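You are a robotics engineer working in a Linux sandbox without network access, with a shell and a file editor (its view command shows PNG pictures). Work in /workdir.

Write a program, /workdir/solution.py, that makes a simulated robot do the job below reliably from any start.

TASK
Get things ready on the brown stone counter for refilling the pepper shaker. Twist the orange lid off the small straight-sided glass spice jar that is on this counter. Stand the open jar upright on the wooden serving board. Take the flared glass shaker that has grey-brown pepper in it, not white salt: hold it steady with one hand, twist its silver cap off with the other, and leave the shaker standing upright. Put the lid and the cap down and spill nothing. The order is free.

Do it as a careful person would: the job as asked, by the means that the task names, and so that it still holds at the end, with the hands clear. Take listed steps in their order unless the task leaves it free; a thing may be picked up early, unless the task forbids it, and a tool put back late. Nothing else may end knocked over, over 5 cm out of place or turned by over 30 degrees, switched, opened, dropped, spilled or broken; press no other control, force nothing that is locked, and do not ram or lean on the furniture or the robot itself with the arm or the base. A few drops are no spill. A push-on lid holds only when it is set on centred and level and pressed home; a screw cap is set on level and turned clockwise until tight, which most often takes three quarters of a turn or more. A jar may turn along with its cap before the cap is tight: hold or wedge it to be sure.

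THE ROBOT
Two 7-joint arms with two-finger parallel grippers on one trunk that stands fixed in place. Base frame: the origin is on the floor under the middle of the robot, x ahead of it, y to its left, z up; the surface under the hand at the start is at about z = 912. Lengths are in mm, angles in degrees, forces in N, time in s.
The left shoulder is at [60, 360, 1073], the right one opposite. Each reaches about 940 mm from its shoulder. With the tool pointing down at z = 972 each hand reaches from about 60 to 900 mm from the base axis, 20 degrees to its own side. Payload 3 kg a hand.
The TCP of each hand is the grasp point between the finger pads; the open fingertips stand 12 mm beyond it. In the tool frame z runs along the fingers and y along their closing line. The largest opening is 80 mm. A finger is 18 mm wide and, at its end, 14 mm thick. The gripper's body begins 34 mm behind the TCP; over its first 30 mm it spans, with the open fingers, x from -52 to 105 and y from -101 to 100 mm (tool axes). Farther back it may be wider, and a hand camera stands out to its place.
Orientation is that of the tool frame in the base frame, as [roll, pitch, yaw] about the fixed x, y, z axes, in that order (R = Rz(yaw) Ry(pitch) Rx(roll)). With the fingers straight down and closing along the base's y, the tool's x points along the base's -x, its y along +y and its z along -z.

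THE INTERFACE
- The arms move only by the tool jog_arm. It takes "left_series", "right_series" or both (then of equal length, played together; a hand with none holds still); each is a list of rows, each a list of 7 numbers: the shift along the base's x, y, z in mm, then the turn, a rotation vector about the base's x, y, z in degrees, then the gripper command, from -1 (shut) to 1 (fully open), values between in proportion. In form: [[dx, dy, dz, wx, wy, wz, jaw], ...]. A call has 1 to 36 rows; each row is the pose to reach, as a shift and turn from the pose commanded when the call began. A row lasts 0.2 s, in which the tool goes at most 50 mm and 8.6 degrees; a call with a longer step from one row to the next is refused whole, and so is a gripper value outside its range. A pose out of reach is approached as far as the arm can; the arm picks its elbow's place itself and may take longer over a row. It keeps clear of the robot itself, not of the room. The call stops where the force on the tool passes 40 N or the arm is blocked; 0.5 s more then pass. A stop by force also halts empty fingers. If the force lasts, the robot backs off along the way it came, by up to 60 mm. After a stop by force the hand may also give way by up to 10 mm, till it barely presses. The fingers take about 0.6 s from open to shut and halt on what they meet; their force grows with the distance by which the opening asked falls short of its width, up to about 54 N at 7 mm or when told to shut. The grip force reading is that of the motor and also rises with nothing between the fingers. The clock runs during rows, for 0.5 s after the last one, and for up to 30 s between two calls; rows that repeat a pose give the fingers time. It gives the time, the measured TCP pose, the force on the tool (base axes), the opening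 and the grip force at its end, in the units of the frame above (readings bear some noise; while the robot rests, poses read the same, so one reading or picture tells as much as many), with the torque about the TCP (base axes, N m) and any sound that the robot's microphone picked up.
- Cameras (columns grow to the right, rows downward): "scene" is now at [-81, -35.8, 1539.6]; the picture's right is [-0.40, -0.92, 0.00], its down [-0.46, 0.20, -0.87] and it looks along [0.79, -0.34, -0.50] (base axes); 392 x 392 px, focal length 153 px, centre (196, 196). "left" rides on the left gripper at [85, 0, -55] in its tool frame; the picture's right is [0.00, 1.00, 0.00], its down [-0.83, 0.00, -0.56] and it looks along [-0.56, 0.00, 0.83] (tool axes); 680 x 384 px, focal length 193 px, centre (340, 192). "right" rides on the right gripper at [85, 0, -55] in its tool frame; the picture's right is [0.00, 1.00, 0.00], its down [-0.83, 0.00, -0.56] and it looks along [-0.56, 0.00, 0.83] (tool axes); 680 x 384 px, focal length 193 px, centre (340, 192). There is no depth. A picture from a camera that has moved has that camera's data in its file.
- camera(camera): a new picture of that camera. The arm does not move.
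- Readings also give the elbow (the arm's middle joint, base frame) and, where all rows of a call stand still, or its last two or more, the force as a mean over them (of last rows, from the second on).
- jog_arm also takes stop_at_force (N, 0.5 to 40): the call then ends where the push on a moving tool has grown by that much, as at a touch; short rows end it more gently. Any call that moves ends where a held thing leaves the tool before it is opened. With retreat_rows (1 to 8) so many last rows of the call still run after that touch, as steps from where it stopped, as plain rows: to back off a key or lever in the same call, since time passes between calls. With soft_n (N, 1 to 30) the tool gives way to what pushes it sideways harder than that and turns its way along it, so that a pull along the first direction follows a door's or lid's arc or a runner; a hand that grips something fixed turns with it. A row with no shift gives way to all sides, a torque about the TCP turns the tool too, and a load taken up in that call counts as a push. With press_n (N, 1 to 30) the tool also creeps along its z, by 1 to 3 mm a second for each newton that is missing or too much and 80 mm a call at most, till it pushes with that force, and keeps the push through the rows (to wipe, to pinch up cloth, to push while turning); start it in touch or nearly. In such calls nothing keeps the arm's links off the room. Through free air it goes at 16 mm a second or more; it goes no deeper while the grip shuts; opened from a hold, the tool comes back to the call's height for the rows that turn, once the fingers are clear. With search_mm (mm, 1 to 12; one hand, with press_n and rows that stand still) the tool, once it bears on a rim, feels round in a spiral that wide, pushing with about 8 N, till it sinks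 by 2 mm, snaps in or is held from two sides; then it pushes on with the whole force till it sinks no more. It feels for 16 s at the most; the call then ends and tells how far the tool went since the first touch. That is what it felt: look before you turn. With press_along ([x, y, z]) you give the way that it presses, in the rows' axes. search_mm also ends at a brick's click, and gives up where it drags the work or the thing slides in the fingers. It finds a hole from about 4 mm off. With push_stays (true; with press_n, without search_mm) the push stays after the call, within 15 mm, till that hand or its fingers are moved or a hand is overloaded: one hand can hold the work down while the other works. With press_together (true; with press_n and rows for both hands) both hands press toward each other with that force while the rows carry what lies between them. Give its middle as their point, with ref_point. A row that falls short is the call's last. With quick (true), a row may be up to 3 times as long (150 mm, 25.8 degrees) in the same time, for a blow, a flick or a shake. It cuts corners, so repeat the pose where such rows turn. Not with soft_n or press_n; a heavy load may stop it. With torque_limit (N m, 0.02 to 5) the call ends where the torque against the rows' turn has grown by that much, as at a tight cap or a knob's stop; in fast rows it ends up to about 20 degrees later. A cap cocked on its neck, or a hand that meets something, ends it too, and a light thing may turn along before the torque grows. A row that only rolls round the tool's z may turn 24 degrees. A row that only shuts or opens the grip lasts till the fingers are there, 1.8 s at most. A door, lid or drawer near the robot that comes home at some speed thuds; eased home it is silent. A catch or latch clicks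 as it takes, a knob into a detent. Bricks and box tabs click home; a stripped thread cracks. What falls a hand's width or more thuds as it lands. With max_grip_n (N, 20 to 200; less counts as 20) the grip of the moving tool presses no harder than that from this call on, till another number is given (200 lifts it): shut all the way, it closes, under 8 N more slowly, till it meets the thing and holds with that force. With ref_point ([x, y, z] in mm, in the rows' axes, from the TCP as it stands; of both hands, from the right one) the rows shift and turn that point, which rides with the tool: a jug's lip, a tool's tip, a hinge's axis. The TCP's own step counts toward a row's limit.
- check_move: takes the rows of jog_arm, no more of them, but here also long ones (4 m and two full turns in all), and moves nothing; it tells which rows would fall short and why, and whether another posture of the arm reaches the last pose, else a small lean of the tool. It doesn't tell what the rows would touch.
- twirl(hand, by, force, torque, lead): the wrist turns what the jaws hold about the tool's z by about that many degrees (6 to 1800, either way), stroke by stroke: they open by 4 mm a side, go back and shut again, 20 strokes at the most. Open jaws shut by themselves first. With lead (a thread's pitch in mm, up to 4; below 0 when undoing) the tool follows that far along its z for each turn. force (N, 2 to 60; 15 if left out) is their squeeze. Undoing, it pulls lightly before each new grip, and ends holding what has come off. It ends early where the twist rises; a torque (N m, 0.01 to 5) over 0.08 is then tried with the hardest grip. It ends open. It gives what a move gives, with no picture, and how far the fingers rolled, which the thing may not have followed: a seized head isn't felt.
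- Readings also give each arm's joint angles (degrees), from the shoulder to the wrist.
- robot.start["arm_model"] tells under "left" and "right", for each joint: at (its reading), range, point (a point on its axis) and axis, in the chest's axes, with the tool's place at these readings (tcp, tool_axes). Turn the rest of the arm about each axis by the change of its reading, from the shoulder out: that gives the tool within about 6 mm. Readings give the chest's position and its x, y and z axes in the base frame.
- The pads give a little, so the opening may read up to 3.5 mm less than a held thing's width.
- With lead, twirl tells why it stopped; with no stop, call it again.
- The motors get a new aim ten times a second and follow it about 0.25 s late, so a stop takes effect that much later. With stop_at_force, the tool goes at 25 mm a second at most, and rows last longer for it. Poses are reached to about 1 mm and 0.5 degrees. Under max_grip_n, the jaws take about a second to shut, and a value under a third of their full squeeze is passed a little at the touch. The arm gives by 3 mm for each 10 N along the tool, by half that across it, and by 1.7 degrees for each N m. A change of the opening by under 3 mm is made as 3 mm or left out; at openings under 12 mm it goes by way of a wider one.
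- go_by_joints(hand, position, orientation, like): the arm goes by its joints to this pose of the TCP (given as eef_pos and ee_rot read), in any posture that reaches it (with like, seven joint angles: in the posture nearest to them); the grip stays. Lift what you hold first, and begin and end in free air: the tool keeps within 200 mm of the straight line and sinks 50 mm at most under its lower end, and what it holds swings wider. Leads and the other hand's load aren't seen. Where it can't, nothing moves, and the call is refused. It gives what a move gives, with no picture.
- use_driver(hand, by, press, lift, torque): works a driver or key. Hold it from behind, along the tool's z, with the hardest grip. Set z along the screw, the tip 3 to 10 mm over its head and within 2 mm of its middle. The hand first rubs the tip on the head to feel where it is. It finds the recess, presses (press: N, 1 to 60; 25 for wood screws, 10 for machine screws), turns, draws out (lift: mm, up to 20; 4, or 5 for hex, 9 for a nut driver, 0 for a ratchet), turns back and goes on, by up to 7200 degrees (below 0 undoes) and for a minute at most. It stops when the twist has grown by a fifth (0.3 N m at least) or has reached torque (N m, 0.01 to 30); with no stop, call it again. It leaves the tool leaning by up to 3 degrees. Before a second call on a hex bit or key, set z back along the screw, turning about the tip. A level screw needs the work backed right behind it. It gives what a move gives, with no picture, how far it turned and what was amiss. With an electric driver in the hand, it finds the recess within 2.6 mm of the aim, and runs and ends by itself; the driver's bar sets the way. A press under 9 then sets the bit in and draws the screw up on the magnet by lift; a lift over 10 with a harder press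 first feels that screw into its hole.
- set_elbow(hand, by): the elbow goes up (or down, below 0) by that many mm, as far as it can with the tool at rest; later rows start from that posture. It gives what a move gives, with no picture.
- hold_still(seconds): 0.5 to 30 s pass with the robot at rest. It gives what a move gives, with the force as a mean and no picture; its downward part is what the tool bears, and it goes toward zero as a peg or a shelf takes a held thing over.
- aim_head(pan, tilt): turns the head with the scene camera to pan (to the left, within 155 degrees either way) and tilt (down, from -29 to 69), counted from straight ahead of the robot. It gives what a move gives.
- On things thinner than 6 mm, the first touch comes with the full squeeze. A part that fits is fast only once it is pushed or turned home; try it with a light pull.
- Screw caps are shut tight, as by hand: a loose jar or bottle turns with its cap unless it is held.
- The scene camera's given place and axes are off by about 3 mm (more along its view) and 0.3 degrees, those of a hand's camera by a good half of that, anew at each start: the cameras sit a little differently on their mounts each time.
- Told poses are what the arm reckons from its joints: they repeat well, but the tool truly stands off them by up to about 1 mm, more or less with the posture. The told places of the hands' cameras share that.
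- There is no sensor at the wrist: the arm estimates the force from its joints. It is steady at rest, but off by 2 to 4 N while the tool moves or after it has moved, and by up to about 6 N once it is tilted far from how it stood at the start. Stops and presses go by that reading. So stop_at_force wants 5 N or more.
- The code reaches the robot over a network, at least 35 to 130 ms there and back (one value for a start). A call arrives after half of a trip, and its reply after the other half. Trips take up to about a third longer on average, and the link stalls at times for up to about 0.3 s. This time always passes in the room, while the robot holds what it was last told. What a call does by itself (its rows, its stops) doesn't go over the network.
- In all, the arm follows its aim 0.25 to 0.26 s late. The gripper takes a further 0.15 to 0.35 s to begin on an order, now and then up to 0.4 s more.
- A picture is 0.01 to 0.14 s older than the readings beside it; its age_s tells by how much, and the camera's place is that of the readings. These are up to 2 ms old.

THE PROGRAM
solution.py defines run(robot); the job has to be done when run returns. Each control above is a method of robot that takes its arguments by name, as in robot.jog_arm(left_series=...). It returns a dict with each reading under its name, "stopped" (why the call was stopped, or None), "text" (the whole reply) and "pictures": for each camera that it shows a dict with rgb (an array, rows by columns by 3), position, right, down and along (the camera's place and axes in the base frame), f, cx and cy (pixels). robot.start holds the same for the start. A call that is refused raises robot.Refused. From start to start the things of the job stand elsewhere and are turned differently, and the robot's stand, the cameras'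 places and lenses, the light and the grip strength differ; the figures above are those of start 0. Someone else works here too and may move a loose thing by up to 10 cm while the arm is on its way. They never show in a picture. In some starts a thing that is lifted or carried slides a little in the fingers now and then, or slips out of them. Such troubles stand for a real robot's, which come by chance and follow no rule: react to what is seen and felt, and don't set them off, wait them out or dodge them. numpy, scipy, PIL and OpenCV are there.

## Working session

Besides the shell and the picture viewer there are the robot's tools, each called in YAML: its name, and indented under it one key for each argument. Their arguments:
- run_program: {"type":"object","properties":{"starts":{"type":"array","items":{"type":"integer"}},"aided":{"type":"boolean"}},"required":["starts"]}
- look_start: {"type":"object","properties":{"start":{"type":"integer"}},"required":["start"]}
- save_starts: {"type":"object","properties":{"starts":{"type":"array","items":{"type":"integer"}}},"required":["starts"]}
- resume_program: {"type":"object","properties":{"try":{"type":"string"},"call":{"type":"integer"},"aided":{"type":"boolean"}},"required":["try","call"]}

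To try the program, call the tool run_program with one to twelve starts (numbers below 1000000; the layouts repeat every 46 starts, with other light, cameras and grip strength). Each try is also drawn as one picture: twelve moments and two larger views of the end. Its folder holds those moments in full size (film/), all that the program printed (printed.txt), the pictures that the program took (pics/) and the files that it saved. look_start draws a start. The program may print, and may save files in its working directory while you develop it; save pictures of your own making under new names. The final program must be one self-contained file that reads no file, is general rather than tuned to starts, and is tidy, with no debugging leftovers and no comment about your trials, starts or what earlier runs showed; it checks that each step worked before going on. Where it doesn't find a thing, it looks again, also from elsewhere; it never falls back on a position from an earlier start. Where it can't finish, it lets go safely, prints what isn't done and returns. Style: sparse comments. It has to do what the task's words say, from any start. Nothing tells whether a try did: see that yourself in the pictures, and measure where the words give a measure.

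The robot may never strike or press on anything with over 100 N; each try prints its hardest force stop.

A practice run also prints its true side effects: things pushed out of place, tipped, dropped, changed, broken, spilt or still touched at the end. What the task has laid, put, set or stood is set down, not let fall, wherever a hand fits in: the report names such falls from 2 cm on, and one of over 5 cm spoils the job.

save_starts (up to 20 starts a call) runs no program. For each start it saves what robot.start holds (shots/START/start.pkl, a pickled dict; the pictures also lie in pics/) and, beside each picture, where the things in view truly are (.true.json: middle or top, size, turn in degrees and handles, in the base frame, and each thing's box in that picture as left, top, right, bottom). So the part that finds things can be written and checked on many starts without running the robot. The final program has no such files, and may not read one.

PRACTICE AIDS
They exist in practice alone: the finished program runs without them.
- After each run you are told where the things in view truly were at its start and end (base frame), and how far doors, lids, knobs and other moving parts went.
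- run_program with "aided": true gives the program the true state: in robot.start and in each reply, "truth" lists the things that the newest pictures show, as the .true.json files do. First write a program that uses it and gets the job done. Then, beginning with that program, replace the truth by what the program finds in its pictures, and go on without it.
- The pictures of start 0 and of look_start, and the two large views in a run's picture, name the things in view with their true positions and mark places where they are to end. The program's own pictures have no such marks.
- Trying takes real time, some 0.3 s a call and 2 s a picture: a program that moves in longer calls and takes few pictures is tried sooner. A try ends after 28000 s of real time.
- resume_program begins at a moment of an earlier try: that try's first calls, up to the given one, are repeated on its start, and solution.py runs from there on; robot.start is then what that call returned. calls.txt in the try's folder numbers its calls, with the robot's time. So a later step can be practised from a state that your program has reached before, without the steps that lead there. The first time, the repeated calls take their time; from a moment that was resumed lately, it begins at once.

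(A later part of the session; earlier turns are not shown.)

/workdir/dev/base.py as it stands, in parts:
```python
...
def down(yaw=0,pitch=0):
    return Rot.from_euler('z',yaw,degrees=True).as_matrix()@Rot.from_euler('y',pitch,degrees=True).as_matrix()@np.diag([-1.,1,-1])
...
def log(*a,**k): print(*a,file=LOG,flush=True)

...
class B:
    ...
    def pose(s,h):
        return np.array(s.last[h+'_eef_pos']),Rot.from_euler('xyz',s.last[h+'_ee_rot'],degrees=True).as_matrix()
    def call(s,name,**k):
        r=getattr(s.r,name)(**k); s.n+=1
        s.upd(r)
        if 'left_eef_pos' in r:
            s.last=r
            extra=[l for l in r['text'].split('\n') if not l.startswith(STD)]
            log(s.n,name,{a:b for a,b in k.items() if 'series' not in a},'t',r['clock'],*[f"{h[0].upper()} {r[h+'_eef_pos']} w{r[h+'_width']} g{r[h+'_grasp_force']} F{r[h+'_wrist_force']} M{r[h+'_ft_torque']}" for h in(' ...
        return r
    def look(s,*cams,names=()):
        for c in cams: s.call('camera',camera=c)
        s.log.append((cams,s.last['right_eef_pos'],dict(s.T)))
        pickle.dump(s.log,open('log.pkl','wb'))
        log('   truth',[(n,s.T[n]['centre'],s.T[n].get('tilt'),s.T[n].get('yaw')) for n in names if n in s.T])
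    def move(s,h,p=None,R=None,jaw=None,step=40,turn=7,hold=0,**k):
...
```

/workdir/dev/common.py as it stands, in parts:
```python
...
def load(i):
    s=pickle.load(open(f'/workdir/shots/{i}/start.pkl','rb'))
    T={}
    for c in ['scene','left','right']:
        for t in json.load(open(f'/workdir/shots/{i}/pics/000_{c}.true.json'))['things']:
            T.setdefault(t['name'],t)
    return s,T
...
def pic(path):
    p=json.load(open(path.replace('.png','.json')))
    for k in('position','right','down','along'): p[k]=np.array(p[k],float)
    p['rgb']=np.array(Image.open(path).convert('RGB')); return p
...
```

View /workdir/dev/m1.png

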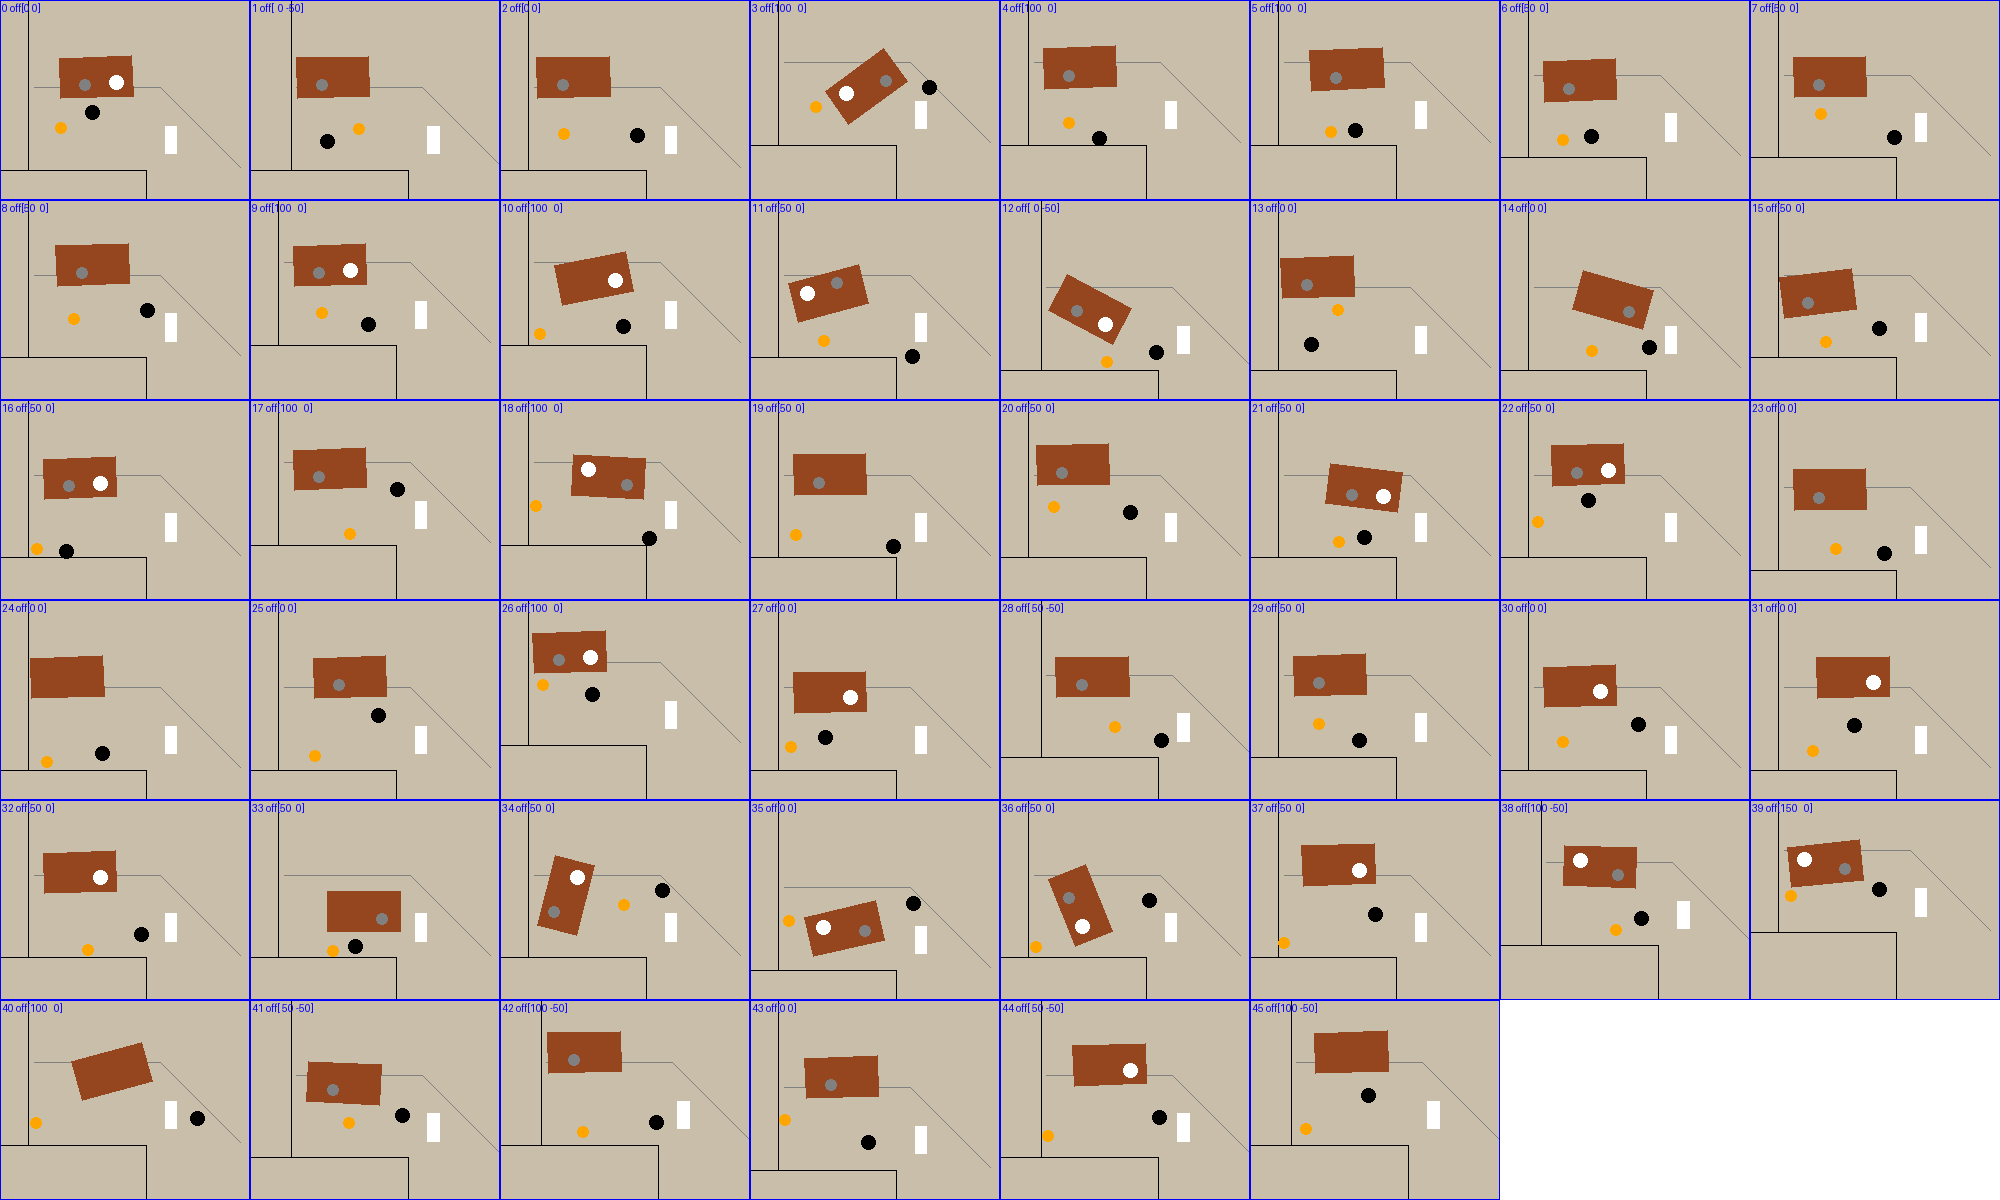

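```bash
cd /workdir; cat dev/base.py - > solution.py <<'E'
REF={'stone counter spray bottle':(440,-583),'stone counter spray trigger':(481,-578),'kettle whistle cap':(700,77),'blue sponge':(279,-697),'kettle lid':(700,200)}
def run(robot):
    b=B(robot)
    r=b.call('go_by_joints',hand='left',position=[400,250,1200],orientation=[0,90,-90],like=[10,-20,10,140,90,70,-150])
    b.cmd['left']=b.pose('left')
    for y in range(-680,-20,50):
        b.move('right',[400 if y>-600 else 370,y,1230] if 0 else [380,y,1230],down()); b.look('right')
    for n,ref in REF.items():
        if n in b.T: off=np.round((np.array(b.T[n]['centre'][:2])-ref)/50)*50; break
    for y in range(-30,-490,-50):
        b.move('right',[520+off[0],y,1230],down()); b.look('right')
    for y in range(-530,-120,50):
        b.move('right',[500+off[0],y,1240],down(0,-25)); b.look('right')
    print(off,b.last['clock'])
E
python3 -c "
import sys;sys.path.insert(0,'dev')
import os;os.chdir('/tmp')
exec(open('/workdir/dev/base.py').read())
print(down(0,-25))"
```

```text
[[-0.90630779  0.          0.42261826]
 [ 0.          1.          0.        ]
 [-0.42261826  0.         -0.90630779]]
```

run_program:
  starts: [49,34,35,11,40,14,12,33,39,26]
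  aided: true

```text
start 49: the program ran to its end; ended at 42 s after 67 calls; force stops 0; side effects: none; picture: runs/010_start49/film.png
truly, at the start (base frame, mm): spice jar middle [573.0, -162.0, 962.0], turned 7.0 degrees; wooden serving board middle [654.0, -365.0, 922.0], turned 126.0 degrees; pepper shaker middle [650.0, -617.0, 961.0], turned 16.0 degrees; stone counter spray trigger middle [581.0, -578.0, 1123.0], turned to -0.0 degrees (shut 0.0, open 24.0); stone counter spray bottle middle [540.0, -584.0, 1034.0], turned -172.0 degrees; lid middle [573.0, -162.0, 1006.0], turned 7.0 degrees; blue sponge middle [379.0, -697.0, 991.0]; blue sponge middle [359.0, -708.0, 961.0]; clear plastic tub middle [355.0, -700.0, 962.0], turned -88.0 degrees; blue sponge middle [375.0, -694.0, 931.0]; salt shaker cap middle [625.0, -285.0, 1027.0], turned 125.0 degrees; pepper shaker cap middle [650.0, -617.0, 1007.0], turned 16.0 degrees; salt shaker middle [625.0, -285.0, 981.0], turned 125.0 degrees; kettle whistle cap middle [800.0, 77.0, 1045.0], turned to -0.0 degrees (shut 0.0, open 70.0); tealight middle [675.0, -442.0, 944.0], turned 125.0 degrees; glass tealight holder middle [675.0, -442.0, 945.0], turned 125.0 degrees
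truly, at the end (base frame, mm): spice jar middle [573.0, -162.0, 962.0], turned 7.0 degrees; wooden serving board middle [654.0, -365.0, 922.0], turned 126.0 degrees; pepper shaker middle [650.0, -617.0, 961.0], turned 16.0 degrees; lid middle [573.0, -162.0, 1006.0], turned 7.0 degrees; salt shaker cap middle [625.0, -285.0, 1027.0], turned 125.0 degrees; salt shaker middle [625.0, -285.0, 981.0], turned 125.0 degrees; kettle whistle cap middle [800.0, 77.0, 1045.0], turned to -0.0 degrees (shut 0.0, open 70.0); cream silicone spatula middle [911.0, -305.0, 1075.0], turned -147.0 degrees; steel whisk middle [949.0, -277.0, 1069.0], turned -155.0 degrees; black serving spoon middle [905.0, -356.0, 1098.0], turned -169.0 degrees; tealight middle [705.0, -383.0, 943.0], turned -165.0 degrees; dark brown spatula middle [931.0, -284.0, 1074.0], turned -99.0 degrees; glass tealight holder middle [705.0, -383.0, 945.0], turned 125.0 degrees; kettle lid middle [800.0, 200.0, 1062.0], turned -90.0 degrees; right front knob middle [977.0, 51.0, 1127.0], turned to 0.0 degrees (shut 0.0, open 300.0); tealight middle [675.0, -442.0, 944.0], turned 125.0 degrees
truly, parts that move: stone counter spray trigger turns from 0 (shut) to 24 (open) degrees: -0 at the start, -0 to -0 on the way, -0 at the end; kettle whistle cap turns from 0 (shut) to 70 (open) degrees: -0 at the start, -0 to -0 on the way, -0 at the end; right front knob turns from 0 (shut) to 300 (open) degrees: 0 at the start, 0 to 0 on the way, 0 at the end; right rear knob turns from 0 (shut) to 300 (open) degrees: 0 at the start, 0 to 0 on the way, 0 at the end; warming zone knob turns from 0 (shut) to 300 (open) degrees: 0 at the start, 0 to 0 on the way, 0 at the end
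[100.  -0.] 41.8

start 34: the program ran to its end; ended at 42 s after 67 calls; force stops 0; side effects: none; picture: runs/010_start34/film.png
truly, at the start (base frame, mm): spice jar middle [579.0, -396.0, 962.0], turned 107.0 degrees; wooden serving board middle [618.0, -164.0, 922.0], turned -15.0 degrees; pepper shaker middle [640.0, -550.0, 961.0], turned -10.0 degrees; tealight middle [554.0, -117.0, 944.0], turned -17.0 degrees; glass tealight holder middle [554.0, -117.0, 945.0], turned -17.0 degrees; stone counter spray trigger middle [531.0, -578.0, 1123.0], turned to -0.0 degrees (shut 0.0, open 24.0); tealight middle [567.0, -182.0, 943.0], turned 53.0 degrees; glass tealight holder middle [567.0, -182.0, 945.0], turned -17.0 degrees; stone counter spray bottle middle [490.0, -583.0, 1034.0], turned -172.0 degrees; salt shaker cap middle [690.0, -209.0, 1027.0], turned -17.0 degrees; lid middle [579.0, -396.0, 1006.0], turned 107.0 degrees; kettle whistle cap middle [750.0, 77.0, 1045.0], turned to -0.0 degrees (shut 0.0, open 70.0); salt shaker middle [690.0, -209.0, 981.0], turned -17.0 degrees; blue sponge middle [329.0, -697.0, 991.0]; blue sponge middle [309.0, -708.0, 961.0]; clear plastic tub middle [305.0, -700.0, 962.0], turned -88.0 degrees
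truly, at the end (base frame, mm): spice jar middle [579.0, -396.0, 962.0], turned 107.0 degrees; wooden serving board middle [618.0, -164.0, 922.0], turned -15.0 degrees; pepper shaker middle [640.0, -550.0, 961.0], turned -10.0 degrees; salt shaker cap middle [690.0, -209.0, 1027.0], turned -17.0 degrees; tealight middle [554.0, -117.0, 944.0], turned -17.0 degrees; glass tealight holder middle [554.0, -117.0, 945.0], turned -17.0 degrees; tealight middle [567.0, -182.0, 943.0], turned 53.0 degrees; glass tealight holder middle [567.0, -182.0, 945.0], turned -17.0 degrees; salt shaker middle [690.0, -209.0, 981.0], turned -17.0 degrees; kettle whistle cap middle [750.0, 77.0, 1045.0], turned to -0.0 degrees (shut 0.0, open 70.0); lid middle [579.0, -396.0, 1006.0], turned 107.0 degrees; cream silicone spatula middle [862.0, -247.0, 1075.0], turned -147.0 degrees; black serving spoon middle [855.0, -298.0, 1098.0], turned -169.0 degrees; steel whisk middle [899.0, -219.0, 1069.0], turned -155.0 degrees; kettle lid middle [750.0, 200.0, 1062.0], turned -90.0 degrees; dark brown spatula middle [881.0, -226.0, 1074.0], turned -99.0 degrees
truly, parts that move: stone counter spray trigger turns from 0 (shut) to 24 (open) degrees: -0 at the start, -0 to -0 on the way, -0 at the end; kettle whistle cap turns from 0 (shut) to 70 (open) degrees: -0 at the start, -0 to -0 on the way, -0 at the end; right front knob turns from 0 (shut) to 300 (open) degrees: 0 at the start, 0 to 0 on the way, 0 at the end
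[50.  0.] 41.9

start 35: the program ran to its end; ended at 45 s after 67 calls; force stops 0; side effects: none; picture: runs/010_start35/film.png
truly, at the start (base frame, mm): spice jar middle [515.0, -57.0, 962.0], turned 120.0 degrees; wooden serving board middle [485.0, -279.0, 922.0], turned 103.0 degrees; pepper shaker middle [585.0, -552.0, 961.0], turned 33.0 degrees; stone counter spray trigger middle [481.0, -578.0, 1123.0], turned to -0.0 degrees (shut 0.0, open 24.0); lid middle [515.0, -57.0, 1006.0], turned 120.0 degrees; kettle whistle cap middle [700.0, 77.0, 1045.0], turned to -0.0 degrees (shut 0.0, open 70.0); salt shaker cap middle [489.0, -194.0, 1027.0], turned 102.0 degrees; stone counter spray bottle middle [440.0, -583.0, 1034.0], turned -172.0 degrees; kettle lid middle [700.0, 200.0, 1062.0], turned -90.0 degrees; salt shaker middle [489.0, -194.0, 981.0], turned 102.0 degrees; tealight middle [475.0, -358.0, 944.0], turned 102.0 degrees; glass tealight holder middle [475.0, -358.0, 945.0], turned 102.0 degrees; pepper shaker cap middle [585.0, -552.0, 1007.0], turned 33.0 degrees; stovetop kettle middle [700.0, 182.0, 1050.0], turned -90.0 degrees; blue sponge middle [279.0, -697.0, 991.0]; right front knob middle [877.0, 51.0, 1127.0], turned to 0.0 degrees (shut 0.0, open 300.0)
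truly, at the end (base frame, mm): spice jar middle [515.0, -57.0, 962.0], turned 120.0 degrees; wooden serving board middle [485.0, -279.0, 922.0], turned 103.0 degrees; pepper shaker middle [585.0, -552.0, 961.0], turned 33.0 degrees; salt shaker cap middle [489.0, -194.0, 1027.0], turned 102.0 degrees; lid middle [515.0, -57.0, 1006.0], turned 120.0 degrees; salt shaker middle [489.0, -194.0, 981.0], turned 102.0 degrees; kettle lid middle [700.0, 200.0, 1062.0], turned -90.0 degrees; kettle whistle cap middle [700.0, 77.0, 1045.0], turned to -0.0 degrees (shut 0.0, open 70.0); tealight middle [525.0, -315.0, 943.0], turned 172.0 degrees; glass tealight holder middle [525.0, -315.0, 945.0], turned 102.0 degrees; cream silicone spatula middle [811.0, -243.0, 1075.0], turned -147.0 degrees; black serving spoon middle [805.0, -294.0, 1098.0], turned -169.0 degrees; stovetop kettle middle [700.0, 182.0, 1050.0], turned -90.0 degrees; steel whisk middle [849.0, -215.0, 1069.0], turned -155.0 degrees; tealight middle [475.0, -358.0, 944.0], turned 102.0 degrees; glass tealight holder middle [475.0, -358.0, 945.0], turned 102.0 degrees
truly, parts that move: stone counter spray trigger turns from 0 (shut) to 24 (open) degrees: -0 at the start, -0 to -0 on the way, -0 at the end; kettle whistle cap turns from 0 (shut) to 70 (open) degrees: -0 at the start, -0 to -0 on the way, -0 at the end; right front knob turns from 0 (shut) to 300 (open) degrees: 0 at the start, 0 to 0 on the way, 0 at the end; right rear knob turns from 0 (shut) to 300 (open) degrees: 0 at the start, 0 to 0 on the way, 0 at the end
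[0. 0.] 45.0

start 11: the program ran to its end; ended at 42 s after 67 calls; force stops 0; side effects: none; picture: runs/010_start11/film.png
truly, at the start (base frame, mm): spice jar middle [435.0, -195.0, 962.0], turned -146.0 degrees; wooden serving board middle [625.0, -214.0, 922.0], turned 105.0 degrees; pepper shaker middle [373.0, -551.0, 961.0], turned 54.0 degrees; pepper shaker cap middle [373.0, -551.0, 1007.0], turned 54.0 degrees; salt shaker cap middle [627.0, -129.0, 1027.0], turned 104.0 degrees; stone counter spray bottle middle [490.0, -583.0, 1034.0], turned -172.0 degrees; lid middle [435.0, -195.0, 1006.0], turned -146.0 degrees; blue sponge middle [329.0, -697.0, 991.0]; salt shaker middle [627.0, -129.0, 981.0], turned 104.0 degrees; blue sponge middle [309.0, -708.0, 961.0]; clear plastic tub middle [305.0, -700.0, 962.0], turned -88.0 degrees; kettle whistle cap middle [750.0, 77.0, 1045.0], turned to -0.0 degrees (shut 0.0, open 70.0); blue sponge middle [325.0, -694.0, 931.0]; paper towel roll middle [398.0, -910.0, 1082.0], turned -90.0 degrees; kettle lid middle [750.0, 200.0, 1062.0], turned -90.0 degrees; tealight middle [667.0, -249.0, 943.0], turned 174.0 degrees
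truly, at the end (base frame, mm): spice jar middle [435.0, -195.0, 962.0], turned -146.0 degrees; wooden serving board middle [625.0, -214.0, 922.0], turned 105.0 degrees; pepper shaker middle [373.0, -551.0, 961.0], turned 54.0 degrees; salt shaker cap middle [627.0, -129.0, 1027.0], turned 104.0 degrees; lid middle [435.0, -195.0, 1006.0], turned -146.0 degrees; salt shaker middle [627.0, -129.0, 981.0], turned 104.0 degrees; black serving spoon middle [828.0, -246.0, 1098.0], turned -169.0 degrees; cream silicone spatula middle [835.0, -195.0, 1075.0], turned -147.0 degrees; steel whisk middle [872.0, -167.0, 1069.0], turned -155.0 degrees; tealight middle [667.0, -249.0, 943.0], turned 174.0 degrees; glass tealight holder middle [667.0, -249.0, 945.0], turned 104.0 degrees; tealight middle [618.0, -293.0, 944.0], turned 104.0 degrees; kettle whistle cap middle [750.0, 77.0, 1045.0], turned to -0.0 degrees (shut 0.0, open 70.0); glass tealight holder middle [618.0, -293.0, 945.0], turned 104.0 degrees; dark brown spatula middle [854.0, -174.0, 1074.0], turned -99.0 degrees; kettle lid middle [750.0, 200.0, 1062.0], turned -90.0 degrees
truly, parts that move: kettle whistle cap turns from 0 (shut) to 70 (open) degrees: -0 at the start, -0 to -0 on the way, -0 at the end; right page weight turns from 0 (shut) to 250 (open) degrees: -0 at the start, -0 to -0 on the way, -0 at the end; stone counter spray trigger turns from 0 (shut) to 24 (open) degrees: -0 at the start, -0 to -0 on the way, -0 at the end; right front knob turns from 0 (shut) to 300 (open) degrees: 0 at the start, 0 to 0 on the way, 0 at the end
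[50.  0.] 42.2

start 40: the program ran to its end; ended at 48 s after 67 calls; force stops 0; side effects: none; picture: runs/010_start40/film.png
truly, at the start (base frame, mm): spice jar middle [508.0, -45.0, 962.0], turned 69.0 degrees; wooden serving board middle [715.0, -348.0, 922.0], turned -75.0 degrees; pepper shaker middle [528.0, -691.0, 961.0], turned -79.0 degrees; lid middle [508.0, -45.0, 1006.0], turned 69.0 degrees; stone counter spray bottle middle [540.0, -583.0, 1034.0], turned -172.0 degrees; blue sponge middle [379.0, -697.0, 991.0]; kettle whistle cap middle [800.0, 77.0, 1045.0], turned to -0.0 degrees (shut 0.0, open 70.0); pepper shaker cap middle [528.0, -691.0, 1007.0], turned -79.0 degrees; blue sponge middle [359.0, -708.0, 961.0]; clear plastic tub middle [355.0, -700.0, 962.0], turned -88.0 degrees
truly, at the end (base frame, mm): spice jar middle [508.0, -45.0, 962.0], turned 69.0 degrees; wooden serving board middle [715.0, -348.0, 922.0], turned -75.0 degrees; pepper shaker middle [528.0, -691.0, 961.0], turned -79.0 degrees; lid middle [508.0, -45.0, 1006.0], turned 69.0 degrees; kettle whistle cap middle [800.0, 77.0, 1045.0], turned to -0.0 degrees (shut 0.0, open 70.0); tealight middle [723.0, -269.0, 944.0], turned -77.0 degrees; glass tealight holder middle [723.0, -269.0, 945.0], turned -77.0 degrees; tealight middle [674.0, -312.0, 943.0], turned -7.0 degrees; glass tealight holder middle [674.0, -312.0, 945.0], turned -77.0 degrees; cream silicone spatula middle [912.0, -296.0, 1075.0], turned -147.0 degrees; steel whisk middle [949.0, -268.0, 1069.0], turned -155.0 degrees; salt shaker cap middle [712.0, -433.0, 1027.0], turned -77.0 degrees; black serving spoon middle [905.0, -347.0, 1098.0], turned -169.0 degrees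; dark brown spatula middle [931.0, -275.0, 1074.0], turned -99.0 degrees; salt shaker middle [712.0, -433.0, 981.0], turned -77.0 degrees; kettle lid middle [800.0, 200.0, 1062.0], turned -90.0 degrees
truly, parts that move: kettle whistle cap turns from 0 (shut) to 70 (open) degrees: -0 at the start, -0 to -0 on the way, -0 at the end; stone counter spray trigger turns from 0 (shut) to 24 (open) degrees: -0 at the start, -0 to -0 on the way, -0 at the end; right front knob turns from 0 (shut) to 300 (open) degrees: 0 at the start, 0 to 0 on the way, 0 at the end; right rear knob turns from 0 (shut) to 300 (open) degrees: 0 at the start, 0 to 0 on the way, 0 at the end
[100.   0.] 47.4

start 14: the program ran to its end; ended at 42 s after 67 calls; force stops 0; side effects: none; picture: runs/010_start14/film.png
truly, at the start (base frame, mm): spice jar middle [396.0, -267.0, 962.0], turned 173.0 degrees; wooden serving board middle [599.0, -353.0, 922.0], turned 74.0 degrees; pepper shaker middle [409.0, -498.0, 961.0], turned 167.0 degrees; stone counter spray trigger middle [481.0, -578.0, 1123.0], turned to -0.0 degrees (shut 0.0, open 24.0); pepper shaker cap middle [409.0, -498.0, 1007.0], turned 167.0 degrees; stone counter spray bottle middle [440.0, -583.0, 1034.0], turned -172.0 degrees; kettle whistle cap middle [700.0, 77.0, 1045.0], turned to -0.0 degrees (shut 0.0, open 70.0); lid middle [396.0, -267.0, 1006.0], turned 173.0 degrees; tealight middle [551.0, -416.0, 944.0], turned 72.0 degrees; glass tealight holder middle [551.0, -416.0, 945.0], turned 72.0 degrees; salt shaker cap middle [645.0, -282.0, 1027.0], turned 72.0 degrees; tealight middle [616.0, -405.0, 943.0], turned 142.0 degrees; glass tealight holder middle [616.0, -405.0,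 945.0], turned 72.0 degrees; kettle lid middle [700.0, 200.0, 1062.0], turned -90.0 degrees; stovetop kettle middle [700.0, 182.0, 1050.0], turned -90.0 degrees; blue sponge middle [279.0, -697.0, 991.0]
truly, at the end (base frame, mm): spice jar middle [396.0, -267.0, 962.0], turned 173.0 degrees; wooden serving board middle [599.0, -353.0, 922.0], turned 74.0 degrees; pepper shaker middle [409.0, -498.0, 961.0], turned 167.0 degrees; lid middle [396.0, -267.0, 1006.0], turned 173.0 degrees; salt shaker cap middle [645.0, -282.0, 1027.0], turned 72.0 degrees; kettle lid middle [700.0, 200.0, 1062.0], turned -90.0 degrees; salt shaker middle [645.0, -282.0, 981.0], turned 72.0 degrees; kettle whistle cap middle [700.0, 77.0, 1045.0], turned to -0.0 degrees (shut 0.0, open 70.0); cream silicone spatula middle [812.0, -254.0, 1075.0], turned -147.0 degrees; black serving spoon middle [805.0, -305.0, 1098.0], turned -169.0 degrees; stovetop kettle middle [700.0, 182.0, 1050.0], turned -90.0 degrees; steel whisk middle [849.0, -226.0, 1069.0], turned -155.0 degrees; dark brown spatula middle [831.0, -233.0, 1074.0], turned -99.0 degrees; tealight middle [551.0, -416.0, 944.0], turned 72.0 degrees; glass tealight holder middle [551.0, -416.0, 945.0], turned 72.0 degrees; tealight middle [616.0, -405.0, 943.0], turned 142.0 degrees
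truly, parts that move: stone counter spray trigger turns from 0 (shut) to 24 (open) degrees: -0 at the start, -0 to -0 on the way, -0 at the end; kettle whistle cap turns from 0 (shut) to 70 (open) degrees: -0 at the start, -0 to -0 on the way, -0 at the end; cookbook back half turns from 172 (shut) to 0 (open) degrees: -0 at the start, -0 to -0 on the way, -0 at the end; right front knob turns from 0 (shut) to 300 (open) degrees: 0 at the start, 0 to 0 on the way, 0 at the end; right rear knob turns from 0 (shut) to 300 (open) degrees: 0 at the start, 0 to 0 on the way, 0 at the end; warming zone knob turns from 0 (shut) to 300 (open) degrees: 0 at the start, 0 to 0 on the way, 0 at the end
[0. 0.] 41.9

start 12: the program ran to its end; ended at 43 s after 67 calls; force stops 0; side effects: none; picture: runs/010_start12/film.png
truly, at the start (base frame, mm): spice jar middle [354.0, -328.0, 962.0], turned 83.0 degrees; wooden serving board middle [563.0, -260.0, 922.0], turned -118.0 degrees; pepper shaker middle [389.0, -525.0, 961.0], turned -112.0 degrees; stone counter spray trigger middle [481.0, -628.0, 1123.0], turned to -0.0 degrees (shut 0.0, open 24.0); pepper shaker cap middle [389.0, -525.0, 1007.0], turned -112.0 degrees; lid middle [354.0, -328.0, 1006.0], turned 83.0 degrees; salt shaker cap middle [503.0, -320.0, 1027.0], turned -120.0 degrees; kettle whistle cap middle [700.0, 27.0, 1045.0], turned to -0.0 degrees (shut 0.0, open 70.0); tealight middle [557.0, -206.0, 943.0], turned -50.0 degrees; glass tealight holder middle [557.0, -206.0, 945.0], turned -120.0 degrees; stone counter spray bottle middle [440.0, -633.0, 1034.0], turned -172.0 degrees; tealight middle [623.0, -208.0, 944.0], turned -120.0 degrees; glass tealight holder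 middle [623.0, -208.0, 945.0], turned -120.0 degrees; salt shaker middle [503.0, -320.0, 981.0], turned -120.0 degrees; kettle lid middle [700.0, 150.0, 1062.0], turned -90.0 degrees; stovetop kettle middle [700.0, 132.0, 1050.0], turned -90.0 degrees
truly, at the end (base frame, mm): spice jar middle [354.0, -328.0, 962.0], turned 83.0 degrees; wooden serving board middle [563.0, -260.0, 922.0], turned -118.0 degrees; pepper shaker middle [389.0, -525.0, 961.0], turned -112.0 degrees; salt shaker cap middle [503.0, -320.0, 1027.0], turned -120.0 degrees; tealight middle [557.0, -206.0, 943.0], turned -50.0 degrees; glass tealight holder middle [557.0, -206.0, 945.0], turned -120.0 degrees; kettle whistle cap middle [700.0, 27.0, 1045.0], turned to -0.0 degrees (shut 0.0, open 70.0); tealight middle [623.0, -208.0, 944.0], turned -120.0 degrees; salt shaker middle [503.0, -320.0, 981.0], turned -120.0 degrees; glass tealight holder middle [623.0, -208.0, 945.0], turned -120.0 degrees; lid middle [354.0, -328.0, 1006.0], turned 83.0 degrees; kettle lid middle [700.0, 150.0, 1062.0], turned -90.0 degrees; cream silicone spatula middle [812.0, -287.0, 1075.0], turned -147.0 degrees; steel whisk middle [849.0, -259.0, 1069.0], turned -155.0 degrees; stovetop kettle middle [700.0, 132.0, 1050.0], turned -90.0 degrees; black serving spoon middle [805.0, -338.0, 1098.0], turned -169.0 degrees
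truly, parts that move: stone counter spray trigger turns from 0 (shut) to 24 (open) degrees: -0 at the start, -0 to -0 on the way, -0 at the end; kettle whistle cap turns from 0 (shut) to 70 (open) degrees: -0 at the start, -0 to -0 on the way, -0 at the end; right front knob turns from 0 (shut) to 300 (open) degrees: 0 at the start, 0 to 0 on the way, 0 at the end; right rear knob turns from 0 (shut) to 300 (open) degrees: 0 at the start, 0 to 0 on the way, 0 at the end
[  0. -50.] 43.0

start 33: the program ran to its end; ended at 46 s after 67 calls; force stops 0; side effects: none; picture: runs/010_start33/film.png
truly, at the start (base frame, mm): spice jar middle [397.0, -230.0, 962.0], turned -117.0 degrees; wooden serving board middle [554.0, -355.0, 922.0], turned 90.0 degrees; pepper shaker middle [413.0, -323.0, 961.0], turned 139.0 degrees; stone counter spray trigger middle [531.0, -578.0, 1123.0], turned to -0.0 degrees (shut 0.0, open 24.0); pepper shaker cap middle [413.0, -323.0, 1007.0], turned 139.0 degrees; stone counter spray bottle middle [490.0, -583.0, 1034.0], turned -172.0 degrees; lid middle [397.0, -230.0, 1006.0], turned -117.0 degrees; blue sponge middle [329.0, -697.0, 991.0]; salt shaker cap middle [579.0, -274.0, 1027.0], turned 88.0 degrees; tealight middle [525.0, -429.0, 944.0], turned 88.0 degrees; blue sponge middle [309.0, -708.0, 961.0]; glass tealight holder middle [525.0, -429.0, 945.0], turned 88.0 degrees; clear plastic tub middle [305.0, -700.0, 962.0], turned -88.0 degrees; blue sponge middle [325.0, -694.0, 931.0]; tealight middle [584.0, -400.0, 943.0], turned 158.0 degrees; glass tealight holder middle [584.0, -400.0, 945.0], turned 88.0 degrees
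truly, at the end (base frame, mm): spice jar middle [397.0, -230.0, 962.0], turned -117.0 degrees; wooden serving board middle [554.0, -355.0, 922.0], turned 90.0 degrees; pepper shaker middle [413.0, -323.0, 961.0], turned 139.0 degrees; salt shaker cap middle [579.0, -274.0, 1027.0], turned 88.0 degrees; lid middle [397.0, -230.0, 1006.0], turned -117.0 degrees; black serving spoon middle [814.0, -246.0, 1098.0], turned -169.0 degrees; cream silicone spatula middle [821.0, -195.0, 1075.0], turned -147.0 degrees; salt shaker middle [579.0, -274.0, 981.0], turned 88.0 degrees; steel whisk middle [858.0, -167.0, 1069.0], turned -155.0 degrees; pepper shaker cap middle [413.0, -323.0, 1007.0], turned 139.0 degrees; dark brown spatula middle [840.0, -174.0, 1074.0], turned -99.0 degrees; kettle whistle cap middle [750.0, 77.0, 1045.0], turned to -0.0 degrees (shut 0.0, open 70.0); black nylon turner middle [847.0, -280.0, 1079.0], turned -155.0 degrees; bamboo spoon middle [900.0, -160.0, 1078.0], turned 165.0 degrees; kettle lid middle [750.0, 200.0, 1062.0], turned -90.0 degrees; grey turner middle [880.0, -287.0, 1086.0], turned -155.0 degrees
truly, parts that move: stone counter spray trigger turns from 0 (shut) to 24 (open) degrees: -0 at the start, -0 to -0 on the way, -0 at the end; kettle whistle cap turns from 0 (shut) to 70 (open) degrees: -0 at the start, -0 to -0 on the way, -0 at the end; right front knob turns from 0 (shut) to 300 (open) degrees: 0 at the start, 0 to 0 on the way, 0 at the end; right rear knob turns from 0 (shut) to 300 (open) degrees: 0 at the start, 0 to 0 on the way, 0 at the end
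[50.  0.] 46.0

start 39: the program ran to its end; ended at 43 s after 67 calls; force stops 0; side effects: none; picture: runs/010_start39/film.png
truly, at the start (base frame, mm): spice jar middle [616.0, -65.0, 962.0], turned -91.0 degrees; wooden serving board middle [745.0, -202.0, 922.0], turned 96.0 degrees; pepper shaker middle [643.0, -416.0, 961.0], turned -40.0 degrees; stone counter spray bottle middle [590.0, -584.0, 1034.0], turned -172.0 degrees; pepper shaker cap middle [643.0, -416.0, 1007.0], turned -40.0 degrees; lid middle [616.0, -65.0, 1006.0], turned -91.0 degrees; blue sponge middle [429.0, -697.0, 991.0]; kettle whistle cap middle [850.0, 77.0, 1045.0], turned to -0.0 degrees (shut 0.0, open 70.0); salt shaker cap middle [761.0, -119.0, 1027.0], turned 94.0 degrees; kettle lid middle [850.0, 200.0, 1062.0], turned -90.0 degrees; blue sponge middle [409.0, -708.0, 961.0]; clear plastic tub middle [405.0, -700.0, 962.0], turned -88.0 degrees; blue sponge middle [425.0, -694.0, 931.0]; stovetop kettle middle [850.0, 182.0, 1050.0], turned -90.0 degrees; salt shaker middle [761.0, -119.0, 981.0], turned 94.0 degrees; tealight middle [724.0, -279.0, 944.0], turned 94.0 degrees
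truly, at the end (base frame, mm): spice jar middle [616.0, -65.0, 962.0], turned -91.0 degrees; wooden serving board middle [745.0, -202.0, 922.0], turned 96.0 degrees; pepper shaker middle [643.0, -416.0, 961.0], turned -40.0 degrees; salt shaker cap middle [761.0, -119.0, 1027.0], turned 94.0 degrees; lid middle [616.0, -65.0, 1006.0], turned -91.0 degrees; salt shaker middle [761.0, -119.0, 981.0], turned 94.0 degrees; tealight middle [724.0, -279.0, 944.0], turned 94.0 degrees; glass tealight holder middle [724.0, -279.0, 945.0], turned 94.0 degrees; tealight middle [780.0, -244.0, 943.0], turned 164.0 degrees; glass tealight holder middle [780.0, -244.0, 945.0], turned 94.0 degrees; kettle whistle cap middle [850.0, 77.0, 1045.0], turned to -0.0 degrees (shut 0.0, open 70.0); cream silicone spatula middle [961.0, -236.0, 1075.0], turned -147.0 degrees; black serving spoon middle [955.0, -287.0, 1098.0], turned -169.0 degrees; steel whisk middle [999.0, -209.0, 1069.0], turned -155.0 degrees; pepper shaker cap middle [643.0, -416.0, 1007.0], turned -40.0 degrees; dark brown spatula middle [981.0, -215.0, 1074.0], turned -99.0 degrees
truly, parts that move: kettle whistle cap turns from 0 (shut) to 70 (open) degrees: -0 at the start, -0 to -0 on the way, -0 at the end; stone counter spray trigger turns from 0 (shut) to 24 (open) degrees: -0 at the start, -0 to -0 on the way, -0 at the end; right front knob turns from 0 (shut) to 300 (open) degrees: 0 at the start, 0 to 0 on the way, 0 at the end
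[150.  -0.] 43.1

start 26: the program ran to its end; ended at 47 s after 67 calls; force stops 0; side effects: none; picture: runs/010_start26/film.png
truly, at the start (base frame, mm): spice jar middle [660.0, -72.0, 962.0], turned -120.0 degrees; wooden serving board middle [791.0, -179.0, 922.0], turned -88.0 degrees; pepper shaker middle [622.0, -268.0, 961.0], turned 122.0 degrees; pepper shaker cap middle [622.0, -268.0, 1007.0], turned 122.0 degrees; stone counter spray trigger middle [581.0, -578.0, 1123.0], turned to -0.0 degrees (shut 0.0, open 24.0); kettle whistle cap middle [800.0, 77.0, 1045.0], turned to -0.0 degrees (shut 0.0, open 70.0); kettle lid middle [800.0, 200.0, 1062.0], turned -90.0 degrees; lid middle [660.0, -72.0, 1006.0], turned -120.0 degrees; stone counter spray bottle middle [540.0, -583.0, 1034.0], turned -172.0 degrees; stovetop kettle middle [800.0, 182.0, 1050.0], turned -90.0 degrees; salt shaker cap middle [769.0, -261.0, 1027.0], turned -90.0 degrees; salt shaker middle [769.0, -261.0, 981.0], turned -90.0 degrees; right rear knob middle [977.0, 124.0, 1127.0], turned to 0.0 degrees (shut 0.0, open 300.0); right front knob middle [977.0, 51.0, 1127.0], turned to 0.0 degrees (shut 0.0, open 300.0); warming zone knob middle [977.0, 197.0, 1127.0], turned to 0.0 degrees (shut 0.0, open 300.0); tealight middle [759.0, -135.0, 943.0], turned -20.0 degrees
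truly, at the end (base frame, mm): spice jar middle [660.0, -72.0, 962.0], turned -120.0 degrees; wooden serving board middle [791.0, -179.0, 922.0], turned -88.0 degrees; pepper shaker middle [622.0, -268.0, 961.0], turned 122.0 degrees; lid middle [660.0, -72.0, 1006.0], turned -120.0 degrees; pepper shaker cap middle [622.0, -268.0, 1007.0], turned 122.0 degrees; salt shaker cap middle [769.0, -261.0, 1027.0], turned -90.0 degrees; black serving spoon middle [905.0, -205.0, 1098.0], turned -169.0 degrees; tealight middle [759.0, -135.0, 943.0], turned -20.0 degrees; cream silicone spatula middle [912.0, -154.0, 1075.0], turned -147.0 degrees; glass tealight holder middle [759.0, -135.0, 945.0], turned -90.0 degrees; salt shaker middle [769.0, -261.0, 981.0], turned -90.0 degrees; kettle whistle cap middle [800.0, 77.0, 1045.0], turned to -0.0 degrees (shut 0.0, open 70.0); steel whisk middle [949.0, -126.0, 1069.0], turned -155.0 degrees; tealight middle [817.0, -104.0, 944.0], turned -90.0 degrees; glass tealight holder middle [817.0, -104.0, 945.0], turned -90.0 degrees; dark brown spatula middle [931.0, -133.0, 1074.0], turned -99.0 degrees
truly, parts that move: stone counter spray trigger turns from 0 (shut) to 24 (open) degrees: -0 at the start, -0 to -0 on the way, -0 at the end; kettle whistle cap turns from 0 (shut) to 70 (open) degrees: -0 at the start, -0 to -0 on the way, -0 at the end; right rear knob turns from 0 (shut) to 300 (open) degrees: 0 at the start, 0 to 0 on the way, 0 at the end; right front knob turns from 0 (shut) to 300 (open) degrees: 0 at the start, 0 to 0 on the way, 0 at the end; warming zone knob turns from 0 (shut) to 300 (open) degrees: 0 at the start, 0 to 0 on the way, 0 at the end; pepper mill top turns from 0 (shut) to 360 (open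) degrees: 0 at the start, 0 to 0 on the way, 0 at the end; left page weight turns from 0 (shut) to 250 (open) degrees: -0 at the start, -0 to -0 on the way, -0 at the end
[100.   0.] 47.0
```

```bash
cd /workdir/dev
cat > s1.py <<'E'
from common import *
import glob,sys,time
def views(d):
    return [pic(f) for f in sorted(glob.glob(d+'/pics/*_right.png'))[1:]]
def truth(d): return pickle.load(open(d+'/log.pkl','rb'))[-1][2]
def selfmask():
    m=np.ones((384,680),np.uint8); m[336:]=0
    P=np.array([(224,236),(274,236),(274,290),(228,340),(122,340)])
    cv2.fillPoly(m,[P],0); cv2.fillPoly(m,[P*[-1,1]+[680,0]],0)
    return m
SM=selfmask()
def K(p): return np.array([[p['f'],0,p['cx']-.5],[0,p['f'],p['cy']-.5],[0,0,1]])
def axes(p):
    A=np.array([p['right'],p['down'],p['along']]); u,_,vt=np.linalg.svd(A); return u@vt
ND=96
def stereo(a,b):
    base=b['position']-a['position']; B=np.linalg.norm(base); r=base/B
    flip=r@a['right']<0
    if flip: r=-r
    dn=np.cross(a['along'],r); dn/=np.linalg.norm(dn); A=np.array([r,dn,np.cross(r,dn)])
    ims=[];ms=[]
    for p in(a,b):
        H=K(a)@A@axes(p).T@np.linalg.inv(K(p))
        im=cv2.warpPerspective(p['rgb'],H,(680,384),flags=cv2.INTER_LINEAR,borderMode=cv2.BORDER_REPLICATE)
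        m=cv2.warpPerspective(SM,H,(680,384),flags=cv2.INTER_NEAREST)
        if flip: im=im[:,::-1]; m=m[:,::-1]
        ims.append(cv2.copyMakeBorder(np.ascontiguousarray(im),0,0,ND,0,cv2.BORDER_CONSTANT)); ms.append(m)
    sg=cv2.StereoSGBM_create(0,ND,5,P1=8*3*25,P2=32*3*25,disp12MaxDiff=1,uniquenessRatio=10,speckleWindowSize=40,speckleRange=1,mode=cv2.STEREO_SGBM_MODE_HH)
    d=sg.compute(*ims)[:,ND:]/16.
    v,u=np.mgrid[:384,:680]
    u2=np.round(u-d).astype(int)
    ok=(d>1)&(ms[0]>0)&(u2>=0)&(ms[1][v,np.clip(u2,0,679)]>0)
    z=np.where(ok,a['f']*B/np.maximum(d,1),np.nan)
    if flip: z=z[:,::-1]
    return dict(position=a['position'],right=A[0],down=A[1],along=A[2],f=a['f'],cx=a['cx'],cy=a['cy'],depth=z)
def cloud(D):
    v,u=np.mgrid[:384,:680]+.5
    return D['position']+D['depth'][...,None]*(D['along']+((u-D['cx'])/D['f'])[...,None]*D['right']+((v-D['cy'])/D['f'])[...,None]*D['down'])
def col(z,lo=880,hi=1200):
    c=cv2.applyColorMap(np.clip((np.nan_to_num(z)-lo)/(hi-lo)*255,0,255).astype('u1'),cv2.COLORMAP_TURBO)[...,::-1].copy(); c[np.isnan(z)]=0; return c
if __name__=='__main__':
    V=views(sys.argv[1]); rows=[]
    for i in(2,7,21,27):
        t=time.time(); o=[V[i]['rgb']]
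        for j in(i-1,i+1):
            D=stereo(V[i],V[j]); P=cloud(D); o.append(col(P[...,2])); z=P[...,2]; print(np.nanmedian(z[abs(z-912)<20]),np.nanstd(z[abs(z-912)<20]))
        rows.append(np.hstack(o)); print(time.time()-t)
    Image.fromarray(np.vstack(rows)).save('m1.png')
E
python3 s1.py ../runs/010_start49; cat ../runs/010_start49/pics/004_right.json 2>/dev/null || ls ../runs/010_start49/pics | head
```

```text
907.9441848398237 6.346643521119946
910.641838728005 5.875167203851395
1.1796462535858154
913.1607638216817 5.600599382354487
912.0688250038866 6.388556669707431
1.0356676578521729
907.4185567668818 6.539326900892159
911.2721791620058 5.755519529515656
0.9326183795928955
912.4885330218342 6.3816490646431845
911.9026200322742 7.992343770009141
0.9044773578643799
{"position": [296.0, -680.7, 1284.2], "right": [0.0023, 1.0, 0.0015], "down": [0.826, -0.0028, 0.5638], "along": [0.5638, -0.0, -0.826], "f": 193.4, "cx": 340.0, "cy": 192.0, "age_s": 0.032}
```

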